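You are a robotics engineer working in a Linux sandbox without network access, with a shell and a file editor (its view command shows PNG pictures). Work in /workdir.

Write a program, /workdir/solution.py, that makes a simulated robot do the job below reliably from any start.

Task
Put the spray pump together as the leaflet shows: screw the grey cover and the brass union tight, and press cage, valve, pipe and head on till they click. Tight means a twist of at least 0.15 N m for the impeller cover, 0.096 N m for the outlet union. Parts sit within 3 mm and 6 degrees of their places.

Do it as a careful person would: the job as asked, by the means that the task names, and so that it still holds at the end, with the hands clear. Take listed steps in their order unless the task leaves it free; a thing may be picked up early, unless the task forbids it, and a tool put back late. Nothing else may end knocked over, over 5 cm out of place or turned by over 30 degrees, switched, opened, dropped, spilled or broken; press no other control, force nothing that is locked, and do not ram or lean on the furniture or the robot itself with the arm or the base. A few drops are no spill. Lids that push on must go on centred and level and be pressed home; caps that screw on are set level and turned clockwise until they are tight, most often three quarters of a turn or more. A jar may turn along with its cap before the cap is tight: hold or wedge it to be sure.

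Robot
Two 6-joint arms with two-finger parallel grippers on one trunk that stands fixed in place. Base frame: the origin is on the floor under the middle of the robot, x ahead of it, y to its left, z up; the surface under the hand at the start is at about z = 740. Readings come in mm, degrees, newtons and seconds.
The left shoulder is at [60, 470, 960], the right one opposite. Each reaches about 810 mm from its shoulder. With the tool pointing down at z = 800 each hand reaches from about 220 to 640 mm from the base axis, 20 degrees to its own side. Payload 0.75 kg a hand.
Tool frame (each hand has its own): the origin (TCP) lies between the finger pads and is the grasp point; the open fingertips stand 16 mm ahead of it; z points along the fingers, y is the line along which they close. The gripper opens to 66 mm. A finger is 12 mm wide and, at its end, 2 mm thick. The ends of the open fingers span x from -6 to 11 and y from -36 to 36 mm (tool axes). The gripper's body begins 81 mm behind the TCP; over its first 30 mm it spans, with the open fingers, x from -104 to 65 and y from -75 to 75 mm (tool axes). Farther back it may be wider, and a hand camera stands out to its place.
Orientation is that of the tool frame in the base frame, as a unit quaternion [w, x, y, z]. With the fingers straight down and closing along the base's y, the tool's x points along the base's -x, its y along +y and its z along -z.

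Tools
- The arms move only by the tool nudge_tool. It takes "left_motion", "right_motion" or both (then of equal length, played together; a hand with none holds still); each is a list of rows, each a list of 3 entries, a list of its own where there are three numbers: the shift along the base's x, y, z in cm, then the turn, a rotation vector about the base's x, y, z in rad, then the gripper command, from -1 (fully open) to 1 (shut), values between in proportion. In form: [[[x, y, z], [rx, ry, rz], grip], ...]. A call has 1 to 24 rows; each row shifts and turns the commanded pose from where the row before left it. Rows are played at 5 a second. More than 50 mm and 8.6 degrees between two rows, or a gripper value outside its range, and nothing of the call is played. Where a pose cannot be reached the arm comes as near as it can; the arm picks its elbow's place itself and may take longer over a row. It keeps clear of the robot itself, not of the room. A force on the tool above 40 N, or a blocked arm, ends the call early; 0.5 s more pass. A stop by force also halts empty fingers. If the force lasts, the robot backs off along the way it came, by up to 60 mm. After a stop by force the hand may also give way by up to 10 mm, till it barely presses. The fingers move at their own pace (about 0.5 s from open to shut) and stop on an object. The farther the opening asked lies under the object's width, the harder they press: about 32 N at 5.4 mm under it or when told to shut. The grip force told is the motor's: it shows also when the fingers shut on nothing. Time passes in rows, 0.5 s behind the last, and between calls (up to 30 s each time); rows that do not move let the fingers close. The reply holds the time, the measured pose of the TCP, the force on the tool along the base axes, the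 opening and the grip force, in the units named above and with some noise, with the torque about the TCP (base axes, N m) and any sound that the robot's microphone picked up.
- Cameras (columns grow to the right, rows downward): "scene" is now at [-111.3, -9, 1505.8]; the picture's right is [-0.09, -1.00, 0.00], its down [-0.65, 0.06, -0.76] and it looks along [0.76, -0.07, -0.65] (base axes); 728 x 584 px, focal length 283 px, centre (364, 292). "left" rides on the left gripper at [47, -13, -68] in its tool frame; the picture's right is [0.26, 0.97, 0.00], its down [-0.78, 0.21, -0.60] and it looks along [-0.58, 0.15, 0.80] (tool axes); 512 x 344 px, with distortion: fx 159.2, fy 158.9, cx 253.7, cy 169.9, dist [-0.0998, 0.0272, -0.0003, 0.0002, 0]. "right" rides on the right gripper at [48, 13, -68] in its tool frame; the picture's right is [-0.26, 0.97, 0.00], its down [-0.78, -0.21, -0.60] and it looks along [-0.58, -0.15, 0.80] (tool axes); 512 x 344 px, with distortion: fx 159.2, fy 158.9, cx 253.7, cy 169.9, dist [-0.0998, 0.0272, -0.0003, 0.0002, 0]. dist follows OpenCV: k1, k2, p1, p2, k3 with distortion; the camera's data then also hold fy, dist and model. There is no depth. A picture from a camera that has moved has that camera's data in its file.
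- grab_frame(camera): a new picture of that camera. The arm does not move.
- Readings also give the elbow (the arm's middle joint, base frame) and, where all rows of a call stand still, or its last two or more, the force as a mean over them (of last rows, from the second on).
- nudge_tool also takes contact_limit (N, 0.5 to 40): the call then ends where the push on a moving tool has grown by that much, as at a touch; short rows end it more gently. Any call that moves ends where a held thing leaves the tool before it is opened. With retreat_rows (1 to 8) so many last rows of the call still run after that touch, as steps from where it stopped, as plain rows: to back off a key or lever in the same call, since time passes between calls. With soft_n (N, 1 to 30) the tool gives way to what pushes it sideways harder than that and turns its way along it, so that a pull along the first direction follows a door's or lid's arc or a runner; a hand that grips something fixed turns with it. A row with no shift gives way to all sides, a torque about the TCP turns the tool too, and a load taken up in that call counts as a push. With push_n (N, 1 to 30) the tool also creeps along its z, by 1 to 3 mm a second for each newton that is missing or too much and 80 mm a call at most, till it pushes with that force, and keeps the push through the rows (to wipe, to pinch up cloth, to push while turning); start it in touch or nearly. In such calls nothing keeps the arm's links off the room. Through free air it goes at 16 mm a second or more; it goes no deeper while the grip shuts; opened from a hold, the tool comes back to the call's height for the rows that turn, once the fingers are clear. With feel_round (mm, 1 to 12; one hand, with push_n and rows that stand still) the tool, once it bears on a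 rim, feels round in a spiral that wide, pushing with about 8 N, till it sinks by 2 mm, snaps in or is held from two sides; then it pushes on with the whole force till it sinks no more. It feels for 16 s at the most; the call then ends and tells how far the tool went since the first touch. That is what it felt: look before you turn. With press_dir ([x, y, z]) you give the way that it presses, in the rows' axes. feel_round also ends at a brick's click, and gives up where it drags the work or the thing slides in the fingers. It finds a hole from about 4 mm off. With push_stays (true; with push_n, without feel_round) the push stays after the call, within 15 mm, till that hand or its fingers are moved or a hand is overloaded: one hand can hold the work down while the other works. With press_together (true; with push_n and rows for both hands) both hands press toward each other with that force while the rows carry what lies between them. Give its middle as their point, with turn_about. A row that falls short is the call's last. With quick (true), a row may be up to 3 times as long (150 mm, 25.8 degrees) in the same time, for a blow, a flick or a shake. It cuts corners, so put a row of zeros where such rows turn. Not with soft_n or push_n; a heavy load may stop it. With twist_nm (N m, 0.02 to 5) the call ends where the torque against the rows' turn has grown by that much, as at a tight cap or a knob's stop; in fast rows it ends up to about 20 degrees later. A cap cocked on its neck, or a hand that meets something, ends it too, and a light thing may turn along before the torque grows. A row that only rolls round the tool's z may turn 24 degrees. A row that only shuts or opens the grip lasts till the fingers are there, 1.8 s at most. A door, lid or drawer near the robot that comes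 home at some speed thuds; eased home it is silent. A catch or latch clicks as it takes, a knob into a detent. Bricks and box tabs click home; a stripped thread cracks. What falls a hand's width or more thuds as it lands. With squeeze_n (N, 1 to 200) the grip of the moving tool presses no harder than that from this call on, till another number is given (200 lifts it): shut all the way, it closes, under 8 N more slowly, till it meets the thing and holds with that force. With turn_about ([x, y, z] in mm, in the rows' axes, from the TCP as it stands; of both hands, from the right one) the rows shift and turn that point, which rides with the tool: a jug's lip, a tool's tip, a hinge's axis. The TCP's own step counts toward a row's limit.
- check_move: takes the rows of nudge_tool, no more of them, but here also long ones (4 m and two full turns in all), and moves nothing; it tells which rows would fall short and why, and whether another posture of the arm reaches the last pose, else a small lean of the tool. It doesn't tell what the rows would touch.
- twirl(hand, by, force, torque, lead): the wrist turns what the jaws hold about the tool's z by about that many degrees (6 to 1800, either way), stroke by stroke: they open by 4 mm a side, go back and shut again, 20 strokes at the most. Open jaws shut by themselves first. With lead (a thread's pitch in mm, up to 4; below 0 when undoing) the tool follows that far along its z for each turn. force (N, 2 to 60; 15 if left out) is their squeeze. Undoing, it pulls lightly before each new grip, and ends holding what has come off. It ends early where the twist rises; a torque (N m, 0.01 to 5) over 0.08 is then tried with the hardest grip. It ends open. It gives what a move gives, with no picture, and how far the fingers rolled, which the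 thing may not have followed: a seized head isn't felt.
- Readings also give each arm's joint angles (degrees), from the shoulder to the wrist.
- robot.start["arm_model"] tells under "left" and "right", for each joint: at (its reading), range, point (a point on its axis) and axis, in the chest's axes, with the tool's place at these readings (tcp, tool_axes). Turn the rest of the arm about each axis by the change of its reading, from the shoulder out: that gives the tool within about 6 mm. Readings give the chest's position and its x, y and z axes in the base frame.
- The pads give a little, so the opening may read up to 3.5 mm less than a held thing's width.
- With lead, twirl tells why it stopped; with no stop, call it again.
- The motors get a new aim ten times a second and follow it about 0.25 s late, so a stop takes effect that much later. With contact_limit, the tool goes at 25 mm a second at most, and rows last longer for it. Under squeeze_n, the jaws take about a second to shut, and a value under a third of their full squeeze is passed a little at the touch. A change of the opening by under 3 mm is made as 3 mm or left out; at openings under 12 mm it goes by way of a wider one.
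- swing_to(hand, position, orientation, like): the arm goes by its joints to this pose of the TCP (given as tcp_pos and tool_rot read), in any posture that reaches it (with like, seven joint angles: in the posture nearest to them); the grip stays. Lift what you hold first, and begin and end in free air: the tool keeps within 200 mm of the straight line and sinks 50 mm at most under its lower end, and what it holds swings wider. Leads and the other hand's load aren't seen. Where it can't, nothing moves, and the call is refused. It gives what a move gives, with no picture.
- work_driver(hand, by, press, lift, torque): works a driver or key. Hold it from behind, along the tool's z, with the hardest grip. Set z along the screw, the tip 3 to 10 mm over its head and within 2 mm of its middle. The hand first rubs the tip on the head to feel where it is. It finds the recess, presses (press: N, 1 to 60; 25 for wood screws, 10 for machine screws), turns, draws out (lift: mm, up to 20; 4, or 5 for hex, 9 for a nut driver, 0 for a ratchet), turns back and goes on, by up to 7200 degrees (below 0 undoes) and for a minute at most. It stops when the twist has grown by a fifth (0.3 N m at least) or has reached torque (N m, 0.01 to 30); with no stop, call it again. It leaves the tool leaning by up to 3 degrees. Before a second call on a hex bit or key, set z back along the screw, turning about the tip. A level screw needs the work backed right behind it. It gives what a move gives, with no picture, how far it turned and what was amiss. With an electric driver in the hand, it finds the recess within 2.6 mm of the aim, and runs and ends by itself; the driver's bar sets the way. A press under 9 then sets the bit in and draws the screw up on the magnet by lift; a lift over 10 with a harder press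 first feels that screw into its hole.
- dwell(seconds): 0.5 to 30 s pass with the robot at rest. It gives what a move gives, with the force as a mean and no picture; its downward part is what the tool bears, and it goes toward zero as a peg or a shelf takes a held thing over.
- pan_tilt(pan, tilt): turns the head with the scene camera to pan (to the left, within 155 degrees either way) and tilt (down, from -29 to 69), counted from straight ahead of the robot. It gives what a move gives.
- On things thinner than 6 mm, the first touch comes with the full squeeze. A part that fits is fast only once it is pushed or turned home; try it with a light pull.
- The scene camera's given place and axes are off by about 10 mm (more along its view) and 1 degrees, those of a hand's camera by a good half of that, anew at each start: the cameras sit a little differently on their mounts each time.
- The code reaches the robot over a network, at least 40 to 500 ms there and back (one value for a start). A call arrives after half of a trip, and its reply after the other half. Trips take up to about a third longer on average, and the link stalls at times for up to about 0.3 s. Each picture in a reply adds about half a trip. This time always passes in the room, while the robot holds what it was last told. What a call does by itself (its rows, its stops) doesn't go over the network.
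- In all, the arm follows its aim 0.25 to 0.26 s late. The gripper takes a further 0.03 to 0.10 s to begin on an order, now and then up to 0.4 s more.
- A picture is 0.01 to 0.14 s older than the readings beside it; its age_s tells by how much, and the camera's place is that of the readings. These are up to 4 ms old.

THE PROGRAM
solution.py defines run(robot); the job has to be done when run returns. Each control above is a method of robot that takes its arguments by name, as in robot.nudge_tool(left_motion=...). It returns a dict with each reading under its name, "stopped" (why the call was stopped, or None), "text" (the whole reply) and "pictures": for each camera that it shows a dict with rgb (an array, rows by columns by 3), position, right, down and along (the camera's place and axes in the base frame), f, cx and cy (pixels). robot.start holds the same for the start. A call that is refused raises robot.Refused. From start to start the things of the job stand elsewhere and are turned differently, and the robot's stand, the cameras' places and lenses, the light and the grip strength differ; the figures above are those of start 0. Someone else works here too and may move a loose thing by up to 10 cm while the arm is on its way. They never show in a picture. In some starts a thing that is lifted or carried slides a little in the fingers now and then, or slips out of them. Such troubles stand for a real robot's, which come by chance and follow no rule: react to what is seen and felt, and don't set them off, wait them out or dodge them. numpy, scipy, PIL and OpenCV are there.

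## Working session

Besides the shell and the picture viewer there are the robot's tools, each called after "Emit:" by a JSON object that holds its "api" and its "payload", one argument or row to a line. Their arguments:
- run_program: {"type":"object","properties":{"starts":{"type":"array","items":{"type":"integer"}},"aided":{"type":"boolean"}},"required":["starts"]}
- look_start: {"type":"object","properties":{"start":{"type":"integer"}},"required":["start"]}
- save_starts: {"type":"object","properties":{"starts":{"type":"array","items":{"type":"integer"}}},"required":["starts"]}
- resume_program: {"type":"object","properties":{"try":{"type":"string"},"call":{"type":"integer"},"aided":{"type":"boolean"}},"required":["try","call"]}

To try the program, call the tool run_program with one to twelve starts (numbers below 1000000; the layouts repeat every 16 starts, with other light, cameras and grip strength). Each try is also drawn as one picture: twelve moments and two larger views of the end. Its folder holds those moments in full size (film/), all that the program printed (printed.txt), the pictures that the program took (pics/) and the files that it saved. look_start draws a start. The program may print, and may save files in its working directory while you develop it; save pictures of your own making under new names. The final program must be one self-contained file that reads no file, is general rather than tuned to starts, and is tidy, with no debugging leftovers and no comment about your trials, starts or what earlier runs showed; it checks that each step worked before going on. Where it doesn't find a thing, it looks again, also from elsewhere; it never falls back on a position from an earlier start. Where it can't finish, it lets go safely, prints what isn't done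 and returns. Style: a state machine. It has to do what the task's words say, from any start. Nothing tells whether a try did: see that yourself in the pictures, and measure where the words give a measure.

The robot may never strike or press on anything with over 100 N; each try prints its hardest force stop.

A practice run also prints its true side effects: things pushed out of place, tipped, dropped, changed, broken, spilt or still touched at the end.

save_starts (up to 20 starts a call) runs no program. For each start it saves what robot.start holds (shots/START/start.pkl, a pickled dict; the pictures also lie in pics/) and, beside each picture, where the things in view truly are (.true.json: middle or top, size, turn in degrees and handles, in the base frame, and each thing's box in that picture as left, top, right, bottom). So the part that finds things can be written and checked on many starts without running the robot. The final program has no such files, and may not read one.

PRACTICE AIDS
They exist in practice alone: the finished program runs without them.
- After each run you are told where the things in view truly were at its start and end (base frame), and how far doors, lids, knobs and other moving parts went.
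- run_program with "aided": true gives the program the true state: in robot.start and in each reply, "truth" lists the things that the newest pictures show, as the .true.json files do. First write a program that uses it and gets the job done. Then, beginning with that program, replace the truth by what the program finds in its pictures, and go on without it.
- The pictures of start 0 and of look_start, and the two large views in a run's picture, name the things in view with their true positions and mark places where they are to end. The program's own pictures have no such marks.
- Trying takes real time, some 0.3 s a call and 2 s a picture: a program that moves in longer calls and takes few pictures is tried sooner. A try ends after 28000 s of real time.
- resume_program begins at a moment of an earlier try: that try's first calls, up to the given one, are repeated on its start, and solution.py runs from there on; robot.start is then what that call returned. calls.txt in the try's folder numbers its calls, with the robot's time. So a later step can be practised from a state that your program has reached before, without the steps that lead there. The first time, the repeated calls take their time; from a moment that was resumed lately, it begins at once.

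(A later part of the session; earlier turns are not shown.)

```bash
cd /workdir; cat src/c_shapes.py
```

```text
# ------------------------------------------------------------------ shapes

class Solid:
    """An outline of (radius, height) corners, swept round an upright axis or round a rectangle."""

    HALO = 25

    def __init__(self, outline, x=0.0, half=(0.0, 0.0), sharp=True):
        self.outline, self.sharp = np.array(outline, float), sharp
        self.foot, self.half = np.array([x, 0.0, 0.0]), np.array(half, float)
        (_, self.low), (self.radius, self.high) = self.outline.min(0), self.outline.max(0)
        self.middle = self.foot + UP * (self.low + self.high) / 2
        self.bound = math.hypot(self.radius + norm(half), (self.high - self.low) / 2)
        filled = np.zeros((int((self.high - self.low + 2 * self.HALO) * 4), int((self.radius + self.HALO) * 4)), np.uint8)
        cv2.fillPoly(filled, [np.round((self.outline - [0, self.low - self.HALO]) * 4).astype(np.int32)], 1)
        outside, inside = (cv2.distanceTransform(image, cv2.DIST_L2, 5) for image in (1 - filled, filled))
        self.section = (outside - inside) / 4
        centres, outward = self.ring(16)
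        self.rims = np.array([centres + outward * r + UP * z for r, z in self.outline if r > 0])

    def distance(self, points):
        """How far points lie outside the solid, as far as its halo."""
        beyond = np.maximum(np.abs(points[..., :2] - self.foot[:2]) - self.half, 0)
        rows = np.clip((points[..., 2] - self.low + self.HALO) * 4 + 0.5, 0, self.section.shape[0] - 1).astype(int)
        columns = np.minimum(np.hypot(beyond[..., 0], beyond[..., 1]) * 4 + 0.5, self.section.shape[1] - 1).astype(int)
        return self.section[rows, columns]

    def hides(self, points, eye):
        """Which of the points the solid hides from the eye."""
        rays = unit(eye - points)
        nearest = ((self.middle - points) * rays).sum(1)
        close = (np.linalg.norm(points + rays * nearest[:, None] - self.middle, axis=1) < self.bound) & (nearest > -self.bound)
        steps = np.maximum(nearest[close, None] - self.bound, 0.7) + np.arange(0, 2 * self.bound, 1.2)
        close[close] = (self.distance(points[close, None] + rays[close, None] * steps[..., None]) < -0.4).any(1)
        return close

    def ring(self, count):
        """Centres and outward directions all round the sweep."""
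        angles = (np.arange(count) + 0.5) * 2 * np.pi / count
        outward = np.c_[np.cos(angles), np.sin(angles), np.zeros(count)]
        centres = np.sign(outward) * [*self.half, 0]
        if self.half.any():
            along = np.linspace(-0.9, 0.9, 12)[:, None]
            for k, sign in ((0, -1), (0, 1), (1, -1), (1, 1)):
                side = np.eye(3)[k] * sign + 0 * along
                outward = np.vstack([outward, side])
                centres = np.vstack([centres, side * self.half[k] + along * np.eye(3)[1 - k] * self.half[1 - k]])
        return centres + self.foot, outward

    def edges(self, eye):
        """Points, tangents, outward directions and weights of the contours (1) and creases (0.4) that face the eye."""
        following = np.roll(self.outline, -1, 0)
        runs = unit(following - self.outline)
        normals = np.c_[runs[:, 1], -runs[:, 0]]
        cores = {(i * self.half[0], j * self.half[1], 0) for i in (-1, 1) for j in (-1, 1)}
        found = []
        for k, ((r, z), (r_next, z_next)) in enumerate(zip(self.outline, following)):
            if r == 0:
                continue
            centres, outward = self.ring(16 if r < 8 else 24 if r < 13 else 44)
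            points = centres + outward * r + UP * z
            rays = unit(eye - points)
            rays = np.c_[(rays * outward).sum(1), rays[:, 2]]
            before, after = rays @ normals[k - 1], rays @ normals[k]
            bend = runs[k - 1, 0] * runs[k, 1] - runs[k - 1, 1] * runs[k, 0]
            level = max(abs(normals[k - 1, 1]), abs(normals[k, 1])) > 0.95
            crease = (np.minimum(before, after) > 0.15) & (abs(bend) > (0.5 if level else 0.8))
            away = normals[k - 1] + normals[k]
            found.append((points, np.cross(UP, outward), outward * away[0] + UP * away[1],
                          np.where((before * after < 0) & (bend > 0), 1.0, 0.4 * crease)))
            if z_next - z < 2.5 or r_next == 0:
                continue
            along = np.linspace(0.12, 0.88, max(2, int((z_next - z) / 2.5)))[:, None]
            for core in np.array(list(cores)):
                seen_from = eye - core - self.foot
                cosine = (r - normals[k, 1] / normals[k, 0] * (seen_from[2] - z)) / (norm(seen_from[:2]) + 1e-9)
                for sign in (-1, 1) if abs(cosine) < 1 else ():
                    side = rot_z(heading_of(seen_from) + sign * math.degrees(math.acos(cosine)))[:, 0]
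                    run = side * (r_next - r) + UP * (z_next - z)
                    found.append((core + self.foot + side * r + UP * z + along * run, unit(run) + 0 * along,
                                  side + 0 * along, np.full(len(along), float((side * core >= 0).all()))))
        return [np.concatenate(column) for column in zip(*found)]


def turned(*corners, **options):
    """A solid without a bore, from the corners of its side."""
    return Solid([(0, corners[0][1]), *corners, (0, corners[-1][1])], **options)


def tube(bore, radius, low, high, **options):
    return Solid([(bore, low), (radius, low), (radius, high), (bore, high)], **options)


class Finger:
    """The straight edges and the hull of one finger, in the tool's frame."""

    EDGES = np.array([[(-1.6, 0.09, 16.41), (-26.79, 7.11, -53.28), (-1, -1, 0)],
                      [(7.69, 1.91, 17.66), (17.79, 23.22, -31.63), (1, 1, 0)],
                      [(7.92, 0.19, 16.77), (-1.6, 0.09, 16.41), (0, -1, 1)]])
    BLADE = np.array([(7.9, 0.1, 16.8), (-1.6, 0.1, 16.4), (7.7, 1.9, 17.7), (-1.8, 1.9, 17.3), (17.8, 23.2, -31.6),
                      (15.6, 7.0, -35.1), (-26.8, 7.1, -53.3), (-19.0, 23.2, -31.6), (-26.8, 27.0, -53.3)])
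    ROOT = np.array([(x, y, z) for y in (7.5, 29.0) for x, z in ((16, -33), (25, -42), (25, -56), (18, -71), (-22, -71), (-27, -53))])

    def __init__(self, side, gap):
        self.mirror, self.shift = np.array([1, side, 1]), np.array([0, side * gap / 2, 0])
        self.hulls = [hull * self.mirror + self.shift for hull in (self.BLADE, self.ROOT)]
        self.sharp = True

    def edges(self, eye):
        found = []
        for (start, end, outward), count in zip(self.EDGES * self.mirror, (24, 24, 4)):
            along = np.linspace(0.06, 0.94, count)[:, None]
            found.append((self.shift + start + along * (end - start), unit(end - start) + 0 * along, outward + 0 * along, np.ones(count)))
        return [np.concatenate(column) for column in zip(*found)]


def hand_points(gap):
    """Points all over the hand's surface, in the tool's frame: first those of the fingers, then those of its body."""
    ribs = [(0, 5), (1, 6), (2, 4), (3, 7), (4, 8)]
    blade = np.concatenate([np.linspace(Finger.BLADE[a], Finger.BLADE[b], 9) for a, b in ribs] + [Finger.ROOT])
    fingers = np.concatenate([(blade + [0, gap / 2, 0]) * [1, side, 1] for side in (-1, 1)])
    boxes = [((30, 65), (-34, 34), (-90, -62)), ((-104, -30), (-32, 32), (-125, -85)), ((-30, 30), (-75, 75), (-110, -80))]
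    grids = [np.meshgrid(np.linspace(*x, 4), np.linspace(*y, 6), z) for x, y, z in boxes]
    return fingers, np.concatenate([np.stack(grid, -1).reshape(-1, 3) for grid in grids])


NECK, OUTLET = -21.7, 43.5
SHAPES = {
    "body": [tube(16.4, 19.2, 48, 62.7, x=NECK), tube(6.2, 11.7, 6.5, 55, x=OUTLET),
             turned((12.7, 5.3), (12.7, 9), half=(51.3, 23.3)),
             turned((10.9, 6.5), (10.9, 51.5), x=NECK, half=(18, 18)),
             turned((2, 6.5), (2, 48.1), x=20, half=(14, 5.4))],
    "impeller": [turned((7.7, 0), (7.7, 24.6)), turned((15.1, 24.3), (15.1, 25.2)),
                 turned((14, 25.2), (13, 31), sharp=False), turned((4.2, 31), (4.2, 49.3), (3.4, 50))],
    "seal": [tube(20.3, 25.5, 0, 2.5)],
    "cover": [turned((26.1, 0), (26.1, 11.6), (8.4, 11.6), (8.4, 38.5), (7.5, 39.6))],
    "blue ring": [tube(9.3, 20.7, 0, 13)],
    "white ring": [tube(9.5, 21.0, 0, 11.3)],
    "cage": [Solid([(0, 0), (24.8, 0), (24.8, 29.9), (0, 32)])],
    "union": [turned((5.0, 0), (5.2, 9), (12.3, 9), (12.3, 21.6), (5.9, 21.6), (5.9, 31.8), (4.4, 34))],
    "valve": [Solid([(0, 12), (7.2, 12), (7.2, 0), (10, 0), (10, 17.6), (10.2, 17.6), (10.2, 22.9), (10, 22.9),
                     (10, 28.4), (5.1, 28.4), (5.1, 38.1), (4, 40), (0, 40)])],
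    "pipe": [turned((8.5, 0), (8.5, 56), (4.5, 56), (4.5, 66), (3.5, 68))],
    "head": [Solid([(0, 12), (5.8, 12), (5.8, 0), (7.8, 0), (7.8, 20.8), (18.9, 20.8), (18.9, 28.6), (13, 30), (0, 30)])],
}

# A part's colour, its log brightness against the wood, and the tilts at which it comes to rest.
Look = namedtuple("Look", "tint shade rests")
LOOKS = {"body": Look("grey", -1.1, (0,)), "impeller": Look("grey", 0.0, (0, 74)), "seal": Look("red", -0.3, (0,)),
         "cover": Look("grey", 0.0, (0, 122)), "blue ring": Look("blue", -0.7, (0,)), "white ring": Look("grey", 0.3, (0,)),
         "cage": Look("grey", -1.0, (0, 90, 180)), "union": Look("yellow", -0.6, (90,)), "valve": Look("teal", -0.3, (0, 90)),
         "pipe": Look("grey", 0.1, (0, 90)), "head": Look("yellow", -0.1, (0, 62, 180))}
```

```bash
cd /workdir; cat src/d_sight.py src/e_x_find.py
```

```text
# ------------------------------------------------------------------ pictures

# Colours as log(red / green) and log(blue / green), taken against those of the table's wood.
TINTS = {"grey": (-0.17, 0.27), "red": (0.7, 0.05), "blue": (-0.8, 0.95), "teal": (-0.85, 0.28), "yellow": (0.05, -1.05)}


def sample(image, pixels):
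    flat = np.clip(pixels, -9, 2000).reshape(-1, pixels.shape[-2], 2).astype(np.float32)
    return cv2.remap(image, flat, None, cv2.INTER_LINEAR).reshape(*pixels.shape[:-1], *image.shape[2:])


def grown(mask, by):
    return cv2.dilate(mask, cv2.getStructuringElement(cv2.MORPH_ELLIPSE, (2 * by + 1, 2 * by + 1)))


def window(image, corner, shape):
    """A part of an image, with zeros where it reaches beyond the image."""
    move = np.array([[1, 0, -corner[0]], [0, 1, -corner[1]]], float)
    return cv2.warpAffine(image, move, (int(shape[1]), int(shape[0])), flags=cv2.INTER_NEAREST)


class Picture:
    """A hand camera's picture, with the means to lay shapes over it. Shapes are posed in the camera's frame."""

    def __init__(self, shot):
        self.focal = np.array([shot["f"], shot.get("fy", shot["f"])])
        self.centre = np.array([shot["cx"], shot["cy"]]) - 0.5
        self.lens = np.array(shot.get("dist", np.zeros(5)))
        self.rgb = cv2.GaussianBlur(shot["rgb"].astype(np.float32), (0, 0), 0.7)
        logs = np.log(self.rgb + 18)
        self.tones = np.dstack([np.sqrt(self.rgb.mean(2) + 18) / 5.5, 1.5 * (logs[..., 0] - logs[..., 1]),
                                1.5 * (logs[..., 2] - logs[..., 1])])
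        soft = cv2.GaussianBlur(self.tones, (0, 0), 1.0)
        self.slopes = cv2.Sobel(soft, -1, 1, 0) / 4, cv2.Sobel(soft, -1, 0, 1) / 4
        self.free = np.pad(np.ones(np.array(self.rgb.shape[:2]) - 4, np.float32), 2)
        self.table, self.colour, self.light, self.stains = None, None, None, {}

    def pixels(self, points):
        depth = np.maximum(points[..., 2], 1e-3)
        x, y = np.clip(points[..., 0] / depth, -3, 3), np.clip(points[..., 1] / depth, -3, 3)
        k1, k2, p1, p2, _ = self.lens
        r = x * x + y * y
        gain = 1 + k1 * r + k2 * r * r
        return np.stack([x * gain + 2 * p1 * x * y + p2 * (r + 2 * x * x),
                         y * gain + p1 * (r + 2 * y * y) + 2 * p2 * x * y], -1) * self.focal + self.centre

    def rays(self, pixels):
        K = np.array([[self.focal[0], 0, self.centre[0]], [0, self.focal[1], self.centre[1]], [0, 0, 1]])
        flat = cv2.undistortPoints(np.array(pixels, float).reshape(-1, 1, 2), K, self.lens)[:, 0]
        return unit(np.c_[flat, np.ones(len(flat))])

    def blank(self, hulls):
        """Leaves out the parts of the picture that convex hulls cover."""
        covered = np.zeros(self.free.shape, np.uint8)
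        for hull in hulls:
            flat = np.clip(hull[:, :2] / np.maximum(hull[:, 2:], 2), -30, 30).astype(np.float32)
            corners = cv2.convexHull(flat)[:, 0]
            rim = np.concatenate([np.linspace(a, b, 40) for a, b in zip(corners, np.roll(corners, -1, 0))])
            cv2.fillPoly(covered, [np.round(self.pixels(np.c_[rim, np.ones(len(rim))])).astype(np.int32)], 1)
        self.free[grown(covered, 2) > 0] = 0

    def balance(self, camera):
        """Marks where the picture shows the work area, and takes its colours against the wood there."""
        height, width = self.free.shape
        grid = np.stack(np.meshgrid(np.arange(1.5, width, 4), np.arange(1.5, height, 4)), -1)
        rays = (self.rays(grid) @ camera[:3, :3].T).reshape(*grid.shape[:2], 3)
        spots = camera[:2, 3] + rays[..., :2] * (BOARD - camera[2, 3]) / np.minimum(rays[..., 2:], -1e-3)
        inside = ((spots > WORK_AREA[0]) & (spots < WORK_AREA[1])).all(-1).astype(np.uint8)
        self.table = cv2.resize(inside, (width, height), interpolation=cv2.INTER_NEAREST) * self.free > 0
        logs = np.log(cv2.GaussianBlur(self.rgb, (0, 0), 0.7) + 3)
        self.colour, self.light = logs[..., [0, 2]] - logs[..., [1]], logs.mean(2)
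        colours = self.colour[self.table if self.table.sum() > 2000 else self.free > 0][::7]
        woody = (np.abs(colours - [0.25, -0.4]) < [0.15, 0.25]).all(1)
        self.colour -= np.median(colours[woody] if woody.sum() > 100 else colours, 0)
        woody = ((np.abs(self.colour - [0.06, -0.12]) < [0.14, 0.22]).all(2) * self.free)[..., None]
        self.colour -= cv2.blur(self.colour * woody, (41, 41)) / (cv2.blur(woody, (41, 41))[..., None] + 0.1)

    def stain(self, tint):
        """How much each pixel has of a tint, from 0 to 1."""
        if tint not in self.stains:
            own = np.array(TINTS[tint], np.float32)
            share = self.colour @ own / (own @ own)
            astray = np.linalg.norm(self.colour - np.clip(share, 0, 1 + norm(own))[..., None] * own, axis=2) / norm(own)
            self.stains[tint] = np.clip((share - 0.2) / 0.4, 0, 1) * np.clip((0.6 - astray) / 0.25, 0, 1)
        return self.stains[tint]

    def silhouette(self, solids, M, margin=6):
        """The mask of solids at pose M in a window round them, and that window's upper left pixel."""
        rims = [np.clip(self.pixels(apply(M, solid.rims)), -300, 800) for solid in solids]
        every = np.concatenate([rim.reshape(-1, 2) for rim in rims])
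        corner = np.floor(every.min(0)).astype(int) - margin
        mask = np.zeros((np.ceil(every.max(0)).astype(int) + margin + 1 - corner)[::-1], np.uint8)
        for solid, rim in zip(solids, rims):
            rim = np.round((rim - corner) * 4).astype(np.int32)
            for k in range(len(rim) - 1):
                cv2.fillConvexPoly(mask, cv2.convexHull(rim[k:k + 2].reshape(-1, 2)), 1, shift=2)
            if solid.outline[0, 0] > 0:
                low, high = (cv2.fillConvexPoly(np.zeros_like(mask), cv2.convexHull(end), 1, shift=2) for end in rim[[0, -1]])
                mask[(low & high) > 0] = 0
        return mask, corner

    def slide(self, stain, solids, M, box):
        """Slides a silhouette about a box of pixels: how well it covers the stain at best, and the shift for that."""
        mask, corner = self.silhouette(solids, M)
        band = grown(mask, 5) - grown(mask, 1)
        size = np.array(mask.shape[::-1])
        reach = np.abs(box - size) // 2 + 5
        pattern = (mask / max(mask.sum(), 1) - band / max(band.sum(), 1)).astype(np.float32)
        scores = cv2.matchTemplate(window(stain, corner - reach, (size + 2 * reach)[::-1]), pattern, cv2.TM_CCORR)
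        _, best, _, where = cv2.minMaxLoc(scores)
        return best, where - reach

    def likeness(self, stain, solids, M):
        """How much of the stain a silhouette holds, how much lies round it, and how much lighter it is than that."""
        mask, corner = self.silhouette(solids, M)
        stain, free, light = (window(image, corner, mask.shape) for image in (stain, self.free, self.light))
        inside = (mask > 0) & (free > 0)
        band = (grown(mask, 6) > grown(mask, 2)) & (free > 0)
        if inside.sum() < 10 or band.sum() < 10:
            return 0.0, 0.0, 0.0
        return stain[inside].mean(), stain[band].mean(), np.median(light[inside]) - np.median(light[band])

    def outline(self, solids, M, others=()):
        """The visible edge points of solids at pose M: places, pixels, normals, their gain for a twist, weights."""
        eye = inverse(M)[:3, 3]
        points, tangents, outward, weights = (np.concatenate(c) for c in zip(*[s.edges(eye) for s in solids if s.sharp]))
        seen = apply(M, points)
        keep = np.nonzero((weights > 0) & (seen[:, 2] > 12) & (sample(self.free, self.pixels(seen)) > 0.99))[0]
        for screens, N in [(solids, M), *others]:
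            back = inverse(N)
            for screen in screens:
                if len(keep) and isinstance(screen, Solid):
                    keep = keep[~screen.hides(apply(back, seen[keep]), back[:3, 3])]
        pixels = self.pixels(seen[keep])
        gain = np.stack([(self.pixels(seen[keep] + 0.01 * axis) - pixels) / 0.01 for axis in M[:3, :3].T], -1)
        normals = unit(np.einsum("nij,nj->ni", gain, tangents[keep])[:, ::-1] * [1, -1])
        normals *= np.where(np.einsum("ni,nij,nj->n", normals, gain, outward[keep]) < 0, -1, 1)[:, None]
        gain = np.einsum("ni,nij->nj", normals, gain)
        return points[keep], pixels, normals, np.c_[gain, np.cross(points[keep], gain)], weights[keep]

    def match(self, pixels, normals, reach):
        """How far along each normal the picture's nearest clear edge lies, and how clear it is (0 to 1)."""
        steps = np.arange(-reach - 1, reach + 1.01, 0.5)
        across, along = normals[:, None], normals[:, None, ::-1] * [-1, 1]
        probes = pixels[:, None] + across * steps[:, None]
        change = sum(sample(self.tones, probes + 0.6 * across + k * along) - sample(self.tones, probes - 0.6 * across + k * along)
                     for k in (-1, 0, 1)) / 3
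        strength = np.linalg.norm(change, axis=2) * (sample(self.free, probes) > 0.99)
        inner = strength[:, 1:-1]
        merit = ((inner > strength[:, :-2]) & (inner >= strength[:, 2:])) * np.minimum(inner, 0.35) ** 0.7
        merit = merit * np.exp(-0.5 * (steps[1:-1] / (0.6 * reach)) ** 2)
        best = merit.argmax(1) + 1
        a, b, c = (strength[np.arange(len(best)), best + k] for k in (-1, 0, 1))
        clear = np.clip((b - 0.025) / 0.08, 0, 1) * (merit.max(1) > 0) * (a > 0) * (c > 0)
        return np.where(clear > 0, steps[best] + 0.25 * (a - c) / np.minimum(a - 2 * b + c, -1e-6), 0), clear

    def search(self, solids, M, spread, others=()):
        """The twist within the spread whose shift lays the outline best on the picture's edges."""
        points, _, normals, gain, weights = self.outline(solids, M, others)
        if len(points) < 8:
            return np.zeros(6)
        variances, axes = np.linalg.eigh(spread[:3, :3])
        axes = axes * np.sqrt(np.maximum(variances, 1e-9))
        counts = 3 * np.sqrt(((gain[:, :3] @ axes) ** 2).mean(0)) / 1.1
        counts = np.round(counts / max(1, (np.prod(2 * counts + 1) / 5000) ** (1 / 3))).astype(int)
        grid = np.stack(np.meshgrid(*[np.arange(-n, n + 1) * 3 / max(n, 1) for n in counts]), -1).reshape(-1, 3)
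        grid = grid[np.linalg.norm(grid, axis=1) < 3.3]
        some = slice(None, None, max(1, len(points) // 90))
        pixels = self.pixels(apply(M, points[some] + (grid @ axes.T)[:, None]))
        slope = sum(sample(self.slopes[k], pixels) * normals[some, k:k + 1] for k in (0, 1))
        edgy = np.where(sample(self.free, pixels) > 0.99, np.minimum(np.linalg.norm(slope, axis=2), 0.15) / 0.15, 0.25)
        merit = edgy @ weights[some] / weights[some].sum() - 0.01 * (grid ** 2).sum(1)
        return spread[:, :3] @ np.linalg.solve(spread[:3, :3], axes @ grid[merit.argmax()])

    def fit(self, solids, M, spread, others=(), twist=None):
        """Fits solids that are believed at M, within a spread, to the picture's edges."""
        twist = self.search(solids, M, spread, others) if twist is None else twist
        prior = np.zeros((9, 9))
        prior[:6, :6] = np.linalg.inv(spread + 1e-9 * np.eye(6))
        prior[6:, 6:] = np.diag(1 / np.array([0.3, 0.15, 0.15]) ** 2)
        for reach in (4, 3, 2.5, 2, 2):
            _, pixels, normals, gain, weights = self.outline(solids, M @ from_twist(twist), others)
            if len(pixels) < 8:
                return Fit(M, 0.0, 0.0, 0.0, np.zeros((6, 6)), np.zeros(6))
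            offsets, clear = self.match(pixels, normals, reach)
            J, wanted, x = np.c_[gain, weights == 1, normals], offsets + gain @ twist, np.r_[twist, 0, 0, 0]
            for _ in range(4):
                trust = clear * weights / (1 + ((wanted - J @ x) / (0.3 * reach)) ** 2) ** 2 / 0.7 ** 2
                H, pull = J.T @ (J * trust[:, None]), J.T @ (trust * wanted)
                x = np.linalg.solve(H + prior, pull)
            twist = x[:6]
        blur = H[:6, 6:] @ np.linalg.inv((H + prior)[6:, 6:])
        agreement = (clear * (np.abs(wanted - J @ x) < 0.8)) @ weights / weights.sum()
        return Fit(M @ from_twist(twist), agreement, weights.sum(), math.sqrt(twist @ prior[:6, :6] @ twist),
                   H[:6, :6] - blur @ H[6:, :6], pull[:6] - blur @ pull[6:])


Fit = namedtuple("Fit", "pose agreement size surprise information pull")


# ------------------------------------------------------------------ finding loose parts

Guess = namedtuple("Guess", "merit pose")


def attitudes(part):
    """The ways in which a loose part may be turned."""
    if part.name == "body":
        return [rot_z(yaw) for yaw in range(0, 360, 12)]
    tilts = (0, 20, 45, 90) if "ring" in part.name or part.name == "seal" else (0, 20, 40, 60, 75, 90, 110, 130, 155, 180)
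    return [rot_z(heading) @ rot_y(tilt) for tilt in tilts
            for heading in np.linspace(0, 360, max(1, round(18 * math.sin(math.radians(tilt)))), endpoint=False)]


def oddness(part, R):
    """A handicap for a tilt at which the part needs something to lean on, and a smaller one for not being upright."""
    tilt = angle_between(R[:, 2], UP)
    return min(0.25, min(abs(tilt - rest) for rest in part.rests) / 160) + 0.1 * (abs(tilt - part.rests[0]) > 40)


def judge(picture, camera, part, T, spread):
    """Fits a part, guessed at T, to a picture and rates the result by its edges, its colour and how it rests."""
    fit = picture.fit(part.solids, inverse(camera) @ T, spread)
    inside, around, shade = picture.likeness(picture.stain(part.tint), part.solids, fit.pose)
    T = camera @ fit.pose
    lowest = apply(T, part.rims)[:, 2].min()
    afloat = max(0, TABLE - 3 - lowest, lowest - 3 - (BOSS if part.name == "seal" else BOARD))
    merit = fit.agreement + inside - around - max(0, abs(shade - part.shade) - 0.45) - oddness(part, T[:3, :3]) - afloat / 25
    return Guess(merit if fit.size > 12 else 0.0, T)


def spot(picture, camera, part, taken=()):
    """Guesses at where a picture shows a loose part, the best first. The taken parts are accounted for already."""
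    stain = picture.stain(part.tint) * picture.free
    eye, to_camera, half, guesses = camera[:3, 3], inverse(camera), UP * part.height / 2, []
    for other in taken:
        mask, corner = picture.silhouette(other.solids, to_camera @ other.pose)
        stain[window(grown(mask, 2), -corner, stain.shape) > 0] = 0
    blobs = cv2.morphologyEx(((stain > 0.5) & picture.table).astype(np.uint8), cv2.MORPH_OPEN, np.ones((2, 2), np.uint8))
    floors = {"body": [TABLE], "seal": [TABLE + 4, BOSS]}.get(part.name, [TABLE + 5])

    def resting(R, floor, pixel):
        ray = camera[:3, :3] @ picture.rays(pixel)[0]
        height = floor - ((part.rims - half) @ R[2]).min()
        return pose(R, eye + ray * (height - eye[2]) / min(ray[2], -0.05) - R @ half)

    for *corner, width, height, area in cv2.connectedComponentsWithStats(grown(blobs, 1))[2][1:]:
        box = np.array([width, height])
        pixel = corner + box / 2
        M = to_camera @ resting(np.eye(3), BOARD, pixel)
        if area < 50 or M[2, 3] < 50 or not 0.2 < area / max(picture.silhouette(part.solids, M)[0].sum(), 1) < 6:
            continue
        rough, chosen = [], []
        for R, floor in itertools.product(attitudes(part), floors):
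            cover, shift = picture.slide(stain, part.solids, to_camera @ resting(R, floor, pixel), box)
            rough.append(Guess(cover - oddness(part, R) / 2, resting(R, floor, pixel + shift)))
        upright = rough[:len(floors)] if part.rests[0] == 0 else []
        for merit, T in upright + sorted(rough, key=lambda guess: -guess.merit):
            if merit > 0.2 and len(chosen) < 8 and all(differ(part, T, U) for U in chosen):
                chosen.append(T)
        guesses += [judge(picture, camera, part, T, resting_doubt(part, T, 2.5, 9)) for T in chosen]
    return sorted(guesses, key=lambda guess: -guess.merit)


def differ(part, T, U):
    """Whether two poses of a part are not the same but for a small turn."""
    axis, half = 0 if part.name == "body" else 2, UP * part.height / 2
    return angle_between(T[:3, axis], U[:3, axis]) > 17 or norm(apply(T, half) - apply(U, half)) > 12


def resting_doubt(part, T, shift, turn):
    """How far the twist of a resting part may be off; it turns about its middle, and the body only about the upright."""
    about_middle = adjoint(pose(p=UP * part.height / 2))
    spread = doubt([shift, shift, max(shift, 4)], [1, 1, turn] if part.name == "body" else turn, T[:3, :3].T)
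    return about_middle @ spread @ about_middle.T
```

```bash
cd /workdir; cat src/e_world.py src/f_plan.py src/g_skills.py
```

```text
# ------------------------------------------------------------------ what is where

def adjoint(T):
    """Takes a twist from the frame T to the frame that T is given in."""
    R = T[:3, :3]
    return np.block([[R, np.cross(T[:3, 3], R.T).T], [np.zeros((3, 3)), R]])


def doubt(shift, turn, axes=np.eye(3)):
    """The covariance of a twist, from spreads in mm and degrees along and about the given axes."""
    to_own = adjoint(pose(axes))
    return to_own @ np.diag(np.r_[np.broadcast_to(shift, 3), np.radians(np.broadcast_to(turn, 3))] ** 2) @ to_own.T


class Part:
    """A part of the pump. Its place is kept relative to its holder: an arm, the pump's body or the room (None)."""

    def __init__(self, name, slot):
        self.name, self.slot, self.solids = name, slot, SHAPES[name]
        self.height = max(solid.high for solid in self.solids)
        self.radius = max(solid.radius for solid in self.solids)
        self.rims = np.concatenate([solid.rims.reshape(-1, 3) for solid in self.solids])
        self.tint, self.shade, self.rests = LOOKS[name]
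        self.holder, self.local = None, None

    @property
    def pose(self):
        return self.local if self.holder is None else self.holder.pose @ self.local

    @property
    def axis(self):
        return self.pose[:3, 2]

    def point(self, height, x=0.0):
        return apply(self.pose, [x, 0, height])

    @property
    def middle(self):
        return self.point(self.height / 2)

    @property
    def tilt(self):
        return angle_between(self.axis, UP)

    @property
    def lowest(self):
        return apply(self.pose, self.rims)[:, 2].min()

    def distance(self, points):
        own = apply(inverse(self.pose), points)
        return min(solid.distance(own).min() for solid in self.solids)


class World:
    """A Kalman filter over the arms' joint errors, the cameras' mounts and the places of the parts."""

    STEADY_ERROR = np.array([0.7, 0.7, 0.7, 1.5, 1.3, 3.0])
    PASSING_ERROR = np.array([0.07, 0.07, 0.09, 0.15, 0.15, 0.15])

    def __init__(self, robot):
        self.robot, readings = robot, dict(robot.start)
        self.arms = [Arm(robot, side, readings) for side in ("left", "right")]
        slots = (slice(k, k + 6) for k in range(0, 600, 6))
        self.slots = {arm: (next(slots), next(slots), next(slots)) for arm in self.arms}
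        self.parts = {name: Part(name, next(slots)) for name in SHAPES}
        self.size = next(slots).start
        self.cov = np.zeros((self.size, self.size))
        self.passing = {arm: np.zeros(6) for arm in self.arms}
        self.last_look = {arm: arm.q for arm in self.arms}
        for steady, passing, mount in self.slots.values():
            self.cov[steady, steady] = np.diag(self.STEADY_ERROR ** 2)
            self.cov[passing, passing] = np.diag(self.PASSING_ERROR ** 2)
            self.cov[mount, mount] = doubt([4, 4, 10], 0.45)

    def known(self):
        return [part for part in self.parts.values() if part.local is not None]

    def sensitivity(self, thing):
        """How the twist of a tool or a part, in its own frame, follows the filter's state."""
        J = np.zeros((6, self.size))
        if isinstance(thing, Arm):
            steady, passing, _ = self.slots[thing]
            per_degree = thing.jacobian(thing.q) * np.repeat([1000, 1], 3)[:, None] * math.radians(1)
            J[:, steady] = J[:, passing] = adjoint(pose(thing.pose[:3, :3].T)) @ per_degree
        elif thing is not None:
            J = adjoint(inverse(thing.local)) @ self.sensitivity(thing.holder)
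            J[:, thing.slot] += np.eye(6)
        return J

    def correct(self, J, information, pull):
        gain = self.cov @ J.T @ np.linalg.inv(np.eye(len(J)) + information @ J @ self.cov @ J.T)
        change = gain @ pull
        self.cov -= gain @ information @ J @ self.cov
        self.cov = (self.cov + self.cov.T) / 2
        for arm, (steady, passing, mount) in self.slots.items():
            arm.offset = arm.offset + change[steady] + change[passing]
            self.passing[arm] += change[passing]
            arm.mount = arm.mount @ from_twist(change[mount])
        for part in self.known():
            part.local = part.local @ from_twist(change[part.slot])

    def put(self, part, T, spread, holder=None):
        """Starts a part's estimate afresh."""
        part.holder, part.local = holder, T
        self.cov[part.slot] = self.cov[:, part.slot] = 0
        self.cov[part.slot, part.slot] = spread

    def loosen(self, part, shift, turn):
        """Allows that a part has moved by about so much along and about the room's axes."""
        self.cov[part.slot, part.slot] += doubt(shift, turn, part.pose[:3, :3].T)

    def hand_over(self, part, holder):
        local = part.pose if holder is None else inverse(holder.pose) @ part.pose
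        F = np.eye(self.size)
        F[part.slot] = self.sensitivity(part) - adjoint(inverse(local)) @ self.sensitivity(holder)
        self.cov = F @ self.cov @ F.T
        part.holder, part.local = holder, local

    def snap(self, arm, blank=True):
        """Takes a picture. The passing part of the joints' errors fades with the way that the arm has come."""
        shot = self.robot.grab_frame(camera=arm.side)["pictures"][arm.side]
        picture = Picture(shot)
        axes = Rotation.from_matrix(np.c_[shot["right"], shot["down"], shot["along"]]).as_matrix()
        arm.note(pose(axes, shot["position"]) @ inverse(arm.told_mount))
        passing, kept = self.slots[arm][1], 0.9 * math.exp(-norm(arm.q - self.last_look[arm]) / 25)
        self.cov[passing] *= kept
        self.cov[:, passing] *= kept
        self.cov[passing, passing] += np.diag(self.PASSING_ERROR ** 2) * (1 - kept ** 2)
        arm.offset = arm.offset - (1 - kept) * self.passing[arm]
        self.passing[arm] *= kept
        self.last_look[arm] = arm.q
        if blank:
            picture.blank([apply(inverse(arm.mount), hull) for side in (-1, 1) for hull in Finger(side, arm.gap).hulls])
            picture.balance(arm.camera)
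        return picture

    def camera_sensitivity(self, arm):
        J = adjoint(inverse(arm.mount)) @ self.sensitivity(arm)
        J[:, self.slots[arm][2]] += np.eye(6)
        return J

    def see_fingers(self, arm):
        """Finds how the camera sits on its mount from where the fingers show."""
        picture, M = self.snap(arm, blank=False), inverse(arm.mount)
        J = self.sensitivity(arm) - adjoint(arm.mount) @ self.camera_sensitivity(arm)
        fit = picture.fit([Finger(side, arm.gap) for side in (-1, 1)], M, J @ self.cov @ J.T)
        if fit.agreement > 0.7:
            self.correct(J, 0.3 * fit.information, 0.3 * fit.pull)
        return fit.agreement > 0.7

    def screens(self, arm, part):
        """The parts that may hide the given one, posed in the camera's frame."""
        to_camera = inverse(arm.camera)
        return [(other.solids, to_camera @ other.pose) for other in self.known() if other is not part]

    def measure(self, arm, picture, part):
        """Fits a part to a picture and returns the fit with its sensitivity, without taking it in."""
        M = inverse(arm.camera) @ part.pose
        J = self.sensitivity(part) - adjoint(inverse(M)) @ self.camera_sensitivity(arm)
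        return picture.fit(part.solids, M, J @ self.cov @ J.T, self.screens(arm, part)), J

    def see(self, arm, picture, part):
        """Improves the estimates with a part's outline, if the picture shows it where it is believed to be."""
        fit, J = self.measure(arm, picture, part)
        good = fit.agreement > 0.5 and fit.size > 15 and fit.surprise < 5
        if good:
            self.correct(J, fit.information, fit.pull)
        return good


# ------------------------------------------------------------------ planning

PAD = np.array([3.0, 0.0, 12.0])
SIGHT = unit([-0.3, 0.0, 1.0])
Grip = namedtuple("Grip", "x height width squeeze shut", defaults=[0])
GRIPS = {"body": Grip(NECK, 58.5, 39, 200), "impeller": Grip(0, 43, 8.8, 15), "seal": Grip(0, 0.0, 51, 200, 50.0),
         "cover": Grip(0, 28, 17.4, 200), "blue ring": Grip(0, 8.5, 42, 10), "white ring": Grip(0, 7.5, 42, 10),
         "cage": Grip(0, 22, 49.6, 200), "union": Grip(0, 16, 24.2, 200), "valve": Grip(0, 20, 20, 200),
         "pipe": Grip(0, 44, 17, 200), "head": Grip(0, 25.5, 37.8, 200)}


class Planner:
    """Chooses poses and ways that the arms can reach without touching anything."""

    def __init__(self, world):
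        self.world = world

    def held(self, arm):
        return next((part for part in self.world.known() if part.holder is arm), None)

    def obstacles(self, arm):
        return [part for part in self.world.known() if part.holder is not arm]

    def room(self, points, parts, floor=TABLE):
        """The least distance of points from the furniture and the given parts."""
        least = min((points[:, 2] - floor).min(), (points[:, 1] + 590).min(),
                    np.maximum(points[:, 0] - 200, points[:, 2] - 840).min())
        for part in parts:
            if np.linalg.norm(points - part.middle, axis=1).min() < 100:
                least = min(least, part.distance(points))
        return min(least, Solid.HALO - 1)

    def hand_room(self, T, gap, parts, floor=TABLE):
        """The room that the fingers and, with a wider margin, the hand's body have at a pose."""
        fingers, body = hand_points(gap)
        return min(self.room(apply(T, fingers), parts, floor), self.room(apply(T, body), parts, floor) - 6)

    def strain(self, arm, T):
        """How ill a tool pose suits the arm: infinite beyond its reach."""
        q = arm.joints_for(T, margin=3)
        if q is None:
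            return math.inf
        near_limit = np.maximum(0, 15 - np.minimum(q - JOINT_LOW, JOINT_HIGH - q)).sum()
        return max(0, 70 - q[2]) ** 2 / 100 + near_limit / 3 + abs(q[3]) / 60 + abs(q[5]) / 120 + max(0, 30 - q[4]) / 4

    def way(self, arm, T):
        """Joint angles along a way to a pose, over whatever stands between."""
        goal, load, parts = arm.joints_for(T), self.held(arm), self.obstacles(arm)
        if goal is None:
            raise Trouble("a pose is out of reach")
        points = np.vstack([*hand_points(max(arm.gap, arm.opening) if load is None else arm.gap),
                            *([] if load is None else [apply(load.local, load.rims)])])

        def room_at(q):
            return self.room(apply(arm.forward(q), points), parts, TABLE + 25)

        def raised(q, by):
            above = arm.joints_for(shifted(arm.forward(q), by * UP))
            return q - [0, by / 9, 0, 0, 0, 0] if above is None else above

        wanted, ways = min(20, room_at(arm.q) - 1, room_at(goal) - 1), []
        for first, last in ((0, 0), (40, 0), (0, 40), (40, 40), (90, 40), (40, 90), (90, 90), (150, 150), (220, 220)):
            corners = [arm.q, raised(arm.q, first), raised(goal, last), goal]
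            path = [q for a, b in zip(corners, corners[1:]) if norm(b - a) > 0.01 for q in arm.joint_path(b, a)] or [goal]
            ways.append((min(map(room_at, path)), path))
            if ways[-1][0] >= wanted:
                return path
        return max(ways, key=lambda way: way[0])[1]

    def views(self, arm, target, distance, count):
        """Tool poses from which the hand camera has a point in clear sight, from sides that differ."""
        found, chosen = [], []
        for turn, lean, roll in itertools.product((-40, 0, 40), (-15, 0, 15, 30, 45), (-70, 0, 70)):
            R = tool_axes(arm.bearing(target) + turn, lean, roll)
            T = pose(R, target - R @ (SIGHT * distance + arm.mount[:3, 3]))
            cost = self.strain(arm, T) + angle_between(R @ SIGHT, -UP) / 15
            if cost < math.inf and self.hand_room(T, FULL_GAP, self.obstacles(arm), TABLE + 25) > 12:
                found.append((cost, T))
        for _ in range(min(count, len(found))):
            chosen.append(min(found, key=lambda view: view[0] + sum(
                max(0, 40 - angle_between(view[1][:3, :3] @ SIGHT, T[:3, :3] @ SIGHT)) / 5 for T in chosen))[1])
        return chosen

    def grasp_pose(self, part, R):
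        grip = GRIPS[part.name]
        return pose(R, part.point(grip.height, grip.x) - R @ PAD)

    def grasps(self, arm, part, opening, slants):
        """Tool poses that take the part across its axis, the best first; slant is the angle to that axis."""
        frame = rot_z(heading_of(part.axis) if part.tilt > 5 else 0) @ rot_y(part.tilt if part.tilt > 5 else 0)
        frame = turn_onto(frame[:, 2], part.axis) @ frame
        others, found = [p for p in self.obstacles(arm) if p is not part], []
        floor = BOARD if part.lowest > BOARD - 3 else TABLE
        for slant in slants:
            for spin in range(0, 360, 15):
                T = self.grasp_pose(part, frame @ tool_axes(spin, slant))
                cost = max(self.strain(arm, T), self.strain(arm, shifted(T, 25 * UP - 15 * T[:3, 2])))
                if cost < math.inf and abs(T[2, 1]) < 0.4 and T[2, 2] < -0.5:
                    room = min(self.hand_room(T, opening, others, floor - 3), self.hand_room(T, opening, [part], 0) + 4)
                    if room > 0:
                        found.append((cost + abs(slant) / 5 + max(0, 8 - room) + 10 * abs(T[2, 1]), T))
        return sorted(found, key=lambda grasp: grasp[0])

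    def placings(self, arm, local, foot, opening, parts):
        """Tool poses that stand a part, held at local, upright with its foot at a point; the best first."""
        found = []
        for spin in range(0, 360, 10):
            T = pose(rot_z(spin), foot) @ inverse(local)
            cost = max(self.strain(arm, T), self.strain(arm, shifted(T, 40 * UP)))
            if cost < math.inf:
                room = self.hand_room(T, opening, parts)
                if room > -3:
                    found.append((cost + max(0, 6 - room), T))
        return sorted(found, key=lambda placing: placing[0])


# ------------------------------------------------------------------ skills

class Hands:
    """Moves that are steered by what the hand cameras see."""

    def __init__(self, robot):
        self.robot = robot
        self.world = World(robot)
        self.plan = Planner(self.world)
        self.left, self.right = self.world.arms

    def travel(self, arm, T):
        if arm.follow(self.plan.way(arm, T)):
            raise Trouble("the arm met something on its way")

    def park(self, arm):
        self.travel(arm, pose(tool_axes(arm.sign * 15), [400, -arm.sign * 400, 950]))

    def look(self, arm, *first):
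        """Takes a picture and returns the parts that it shows where they are believed to be."""
        picture, eye = self.world.snap(arm), arm.camera[:3, 3]
        near = sorted((p for p in self.world.known() if p not in first and norm(p.middle - eye) < 300), key=lambda p: norm(p.middle - eye))
        return [part for part in [*first, *near] if self.world.see(arm, picture, part)]

    def steer(self, arm, goal, within, *parts, tries=4, upright=0.35):
        """Looks and corrects until the tool is at a pose that goal() derives from the estimates."""
        for _ in range(tries):
            self.look(arm, *parts)
            if norm((arm.pose[:3, 3] - goal()[:3, 3]) * [1, 1, upright]) < within:
                return True
            for _ in range(3):
                arm.inch(goal())
                if norm((arm.pose[:3, 3] - goal()[:3, 3]) * [1, 1, upright]) < within * 0.8:
                    break
        return False

    def approach(self, arm, T, step=5.0, push=5.0):
        """Closes in on a pose in short steps that keep to the line. Returns whether a touch ended it."""
        back = unit(arm.pose[:3, 3] - T[:3, 3])
        back = UP if back[2] > 0.9 else back
        free = np.array(arm.read("wrist_force"))[2]
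        for _ in range(30):
            left = (arm.pose[:3, 3] - T[:3, 3]) @ back
            if left < 1:
                break
            if arm.inch(shifted(T, back * max(0, left - min(step, max(2, left / 2))))) or arm.read("wrist_force")[2] - free > push:
                return True
            on_line = shifted(T, back * ((arm.pose[:3, 3] - T[:3, 3]) @ back))
            if norm(arm.pose[:3, 3] - on_line[:3, 3]) > 1.3:
                arm.inch(on_line)
        return False

    def take(self, arm, part, T, opening):
        """Closes the fingers on a part from the tool pose T, which follows the part's estimate."""
        grip, axis = GRIPS[part.name], part.axis

        def goal(back=0.0):
            U = self.plan.grasp_pose(part, turn_onto(axis, part.axis) @ T[:3, :3])
            return shifted(U, back * unit(UP - U[:3, 2]))

        arm.opening = opening
        self.travel(arm, goal(45))
        self.look(arm, part)
        arm.line(goal(22), step=8)
        self.steer(arm, lambda: goal(22), 2.0, part, tries=2)
        self.approach(arm, goal())
        self.steer(arm, goal, 1.5, part, tries=2, upright=0.6)
        arm.open_to(grip.shut, rows=4, squeeze_n=grip.squeeze)
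        self.world.loosen(part, [1.5, 1.5, 0.5], 2.5)
        self.world.hand_over(part, arm)
        self.look(arm, part)

    def lift(self, arm, by):
        arm.line(shifted(arm.pose, by * UP), step=7)
        part = self.plan.held(arm)
        self.world.loosen(part, 0.7, 2.5)
        return part in self.look(arm, part)

    def holding_at(self, arm, R, foot, axis=UP):
        """The tool pose, turned about like R, that has the held part's foot at a point and its axis as given."""
        local = self.plan.held(arm).local
        R = turn_onto(R @ local[:3, 2], axis) @ R
        return pose(R, foot - R @ local[:3, 3])

    def release(self, arm, opening, holder=None):
        part = self.plan.held(arm)
        self.world.hand_over(part, holder)
        arm.open_to(opening, rows=3)
        self.world.loosen(part, [2, 2, 3], 4)
```

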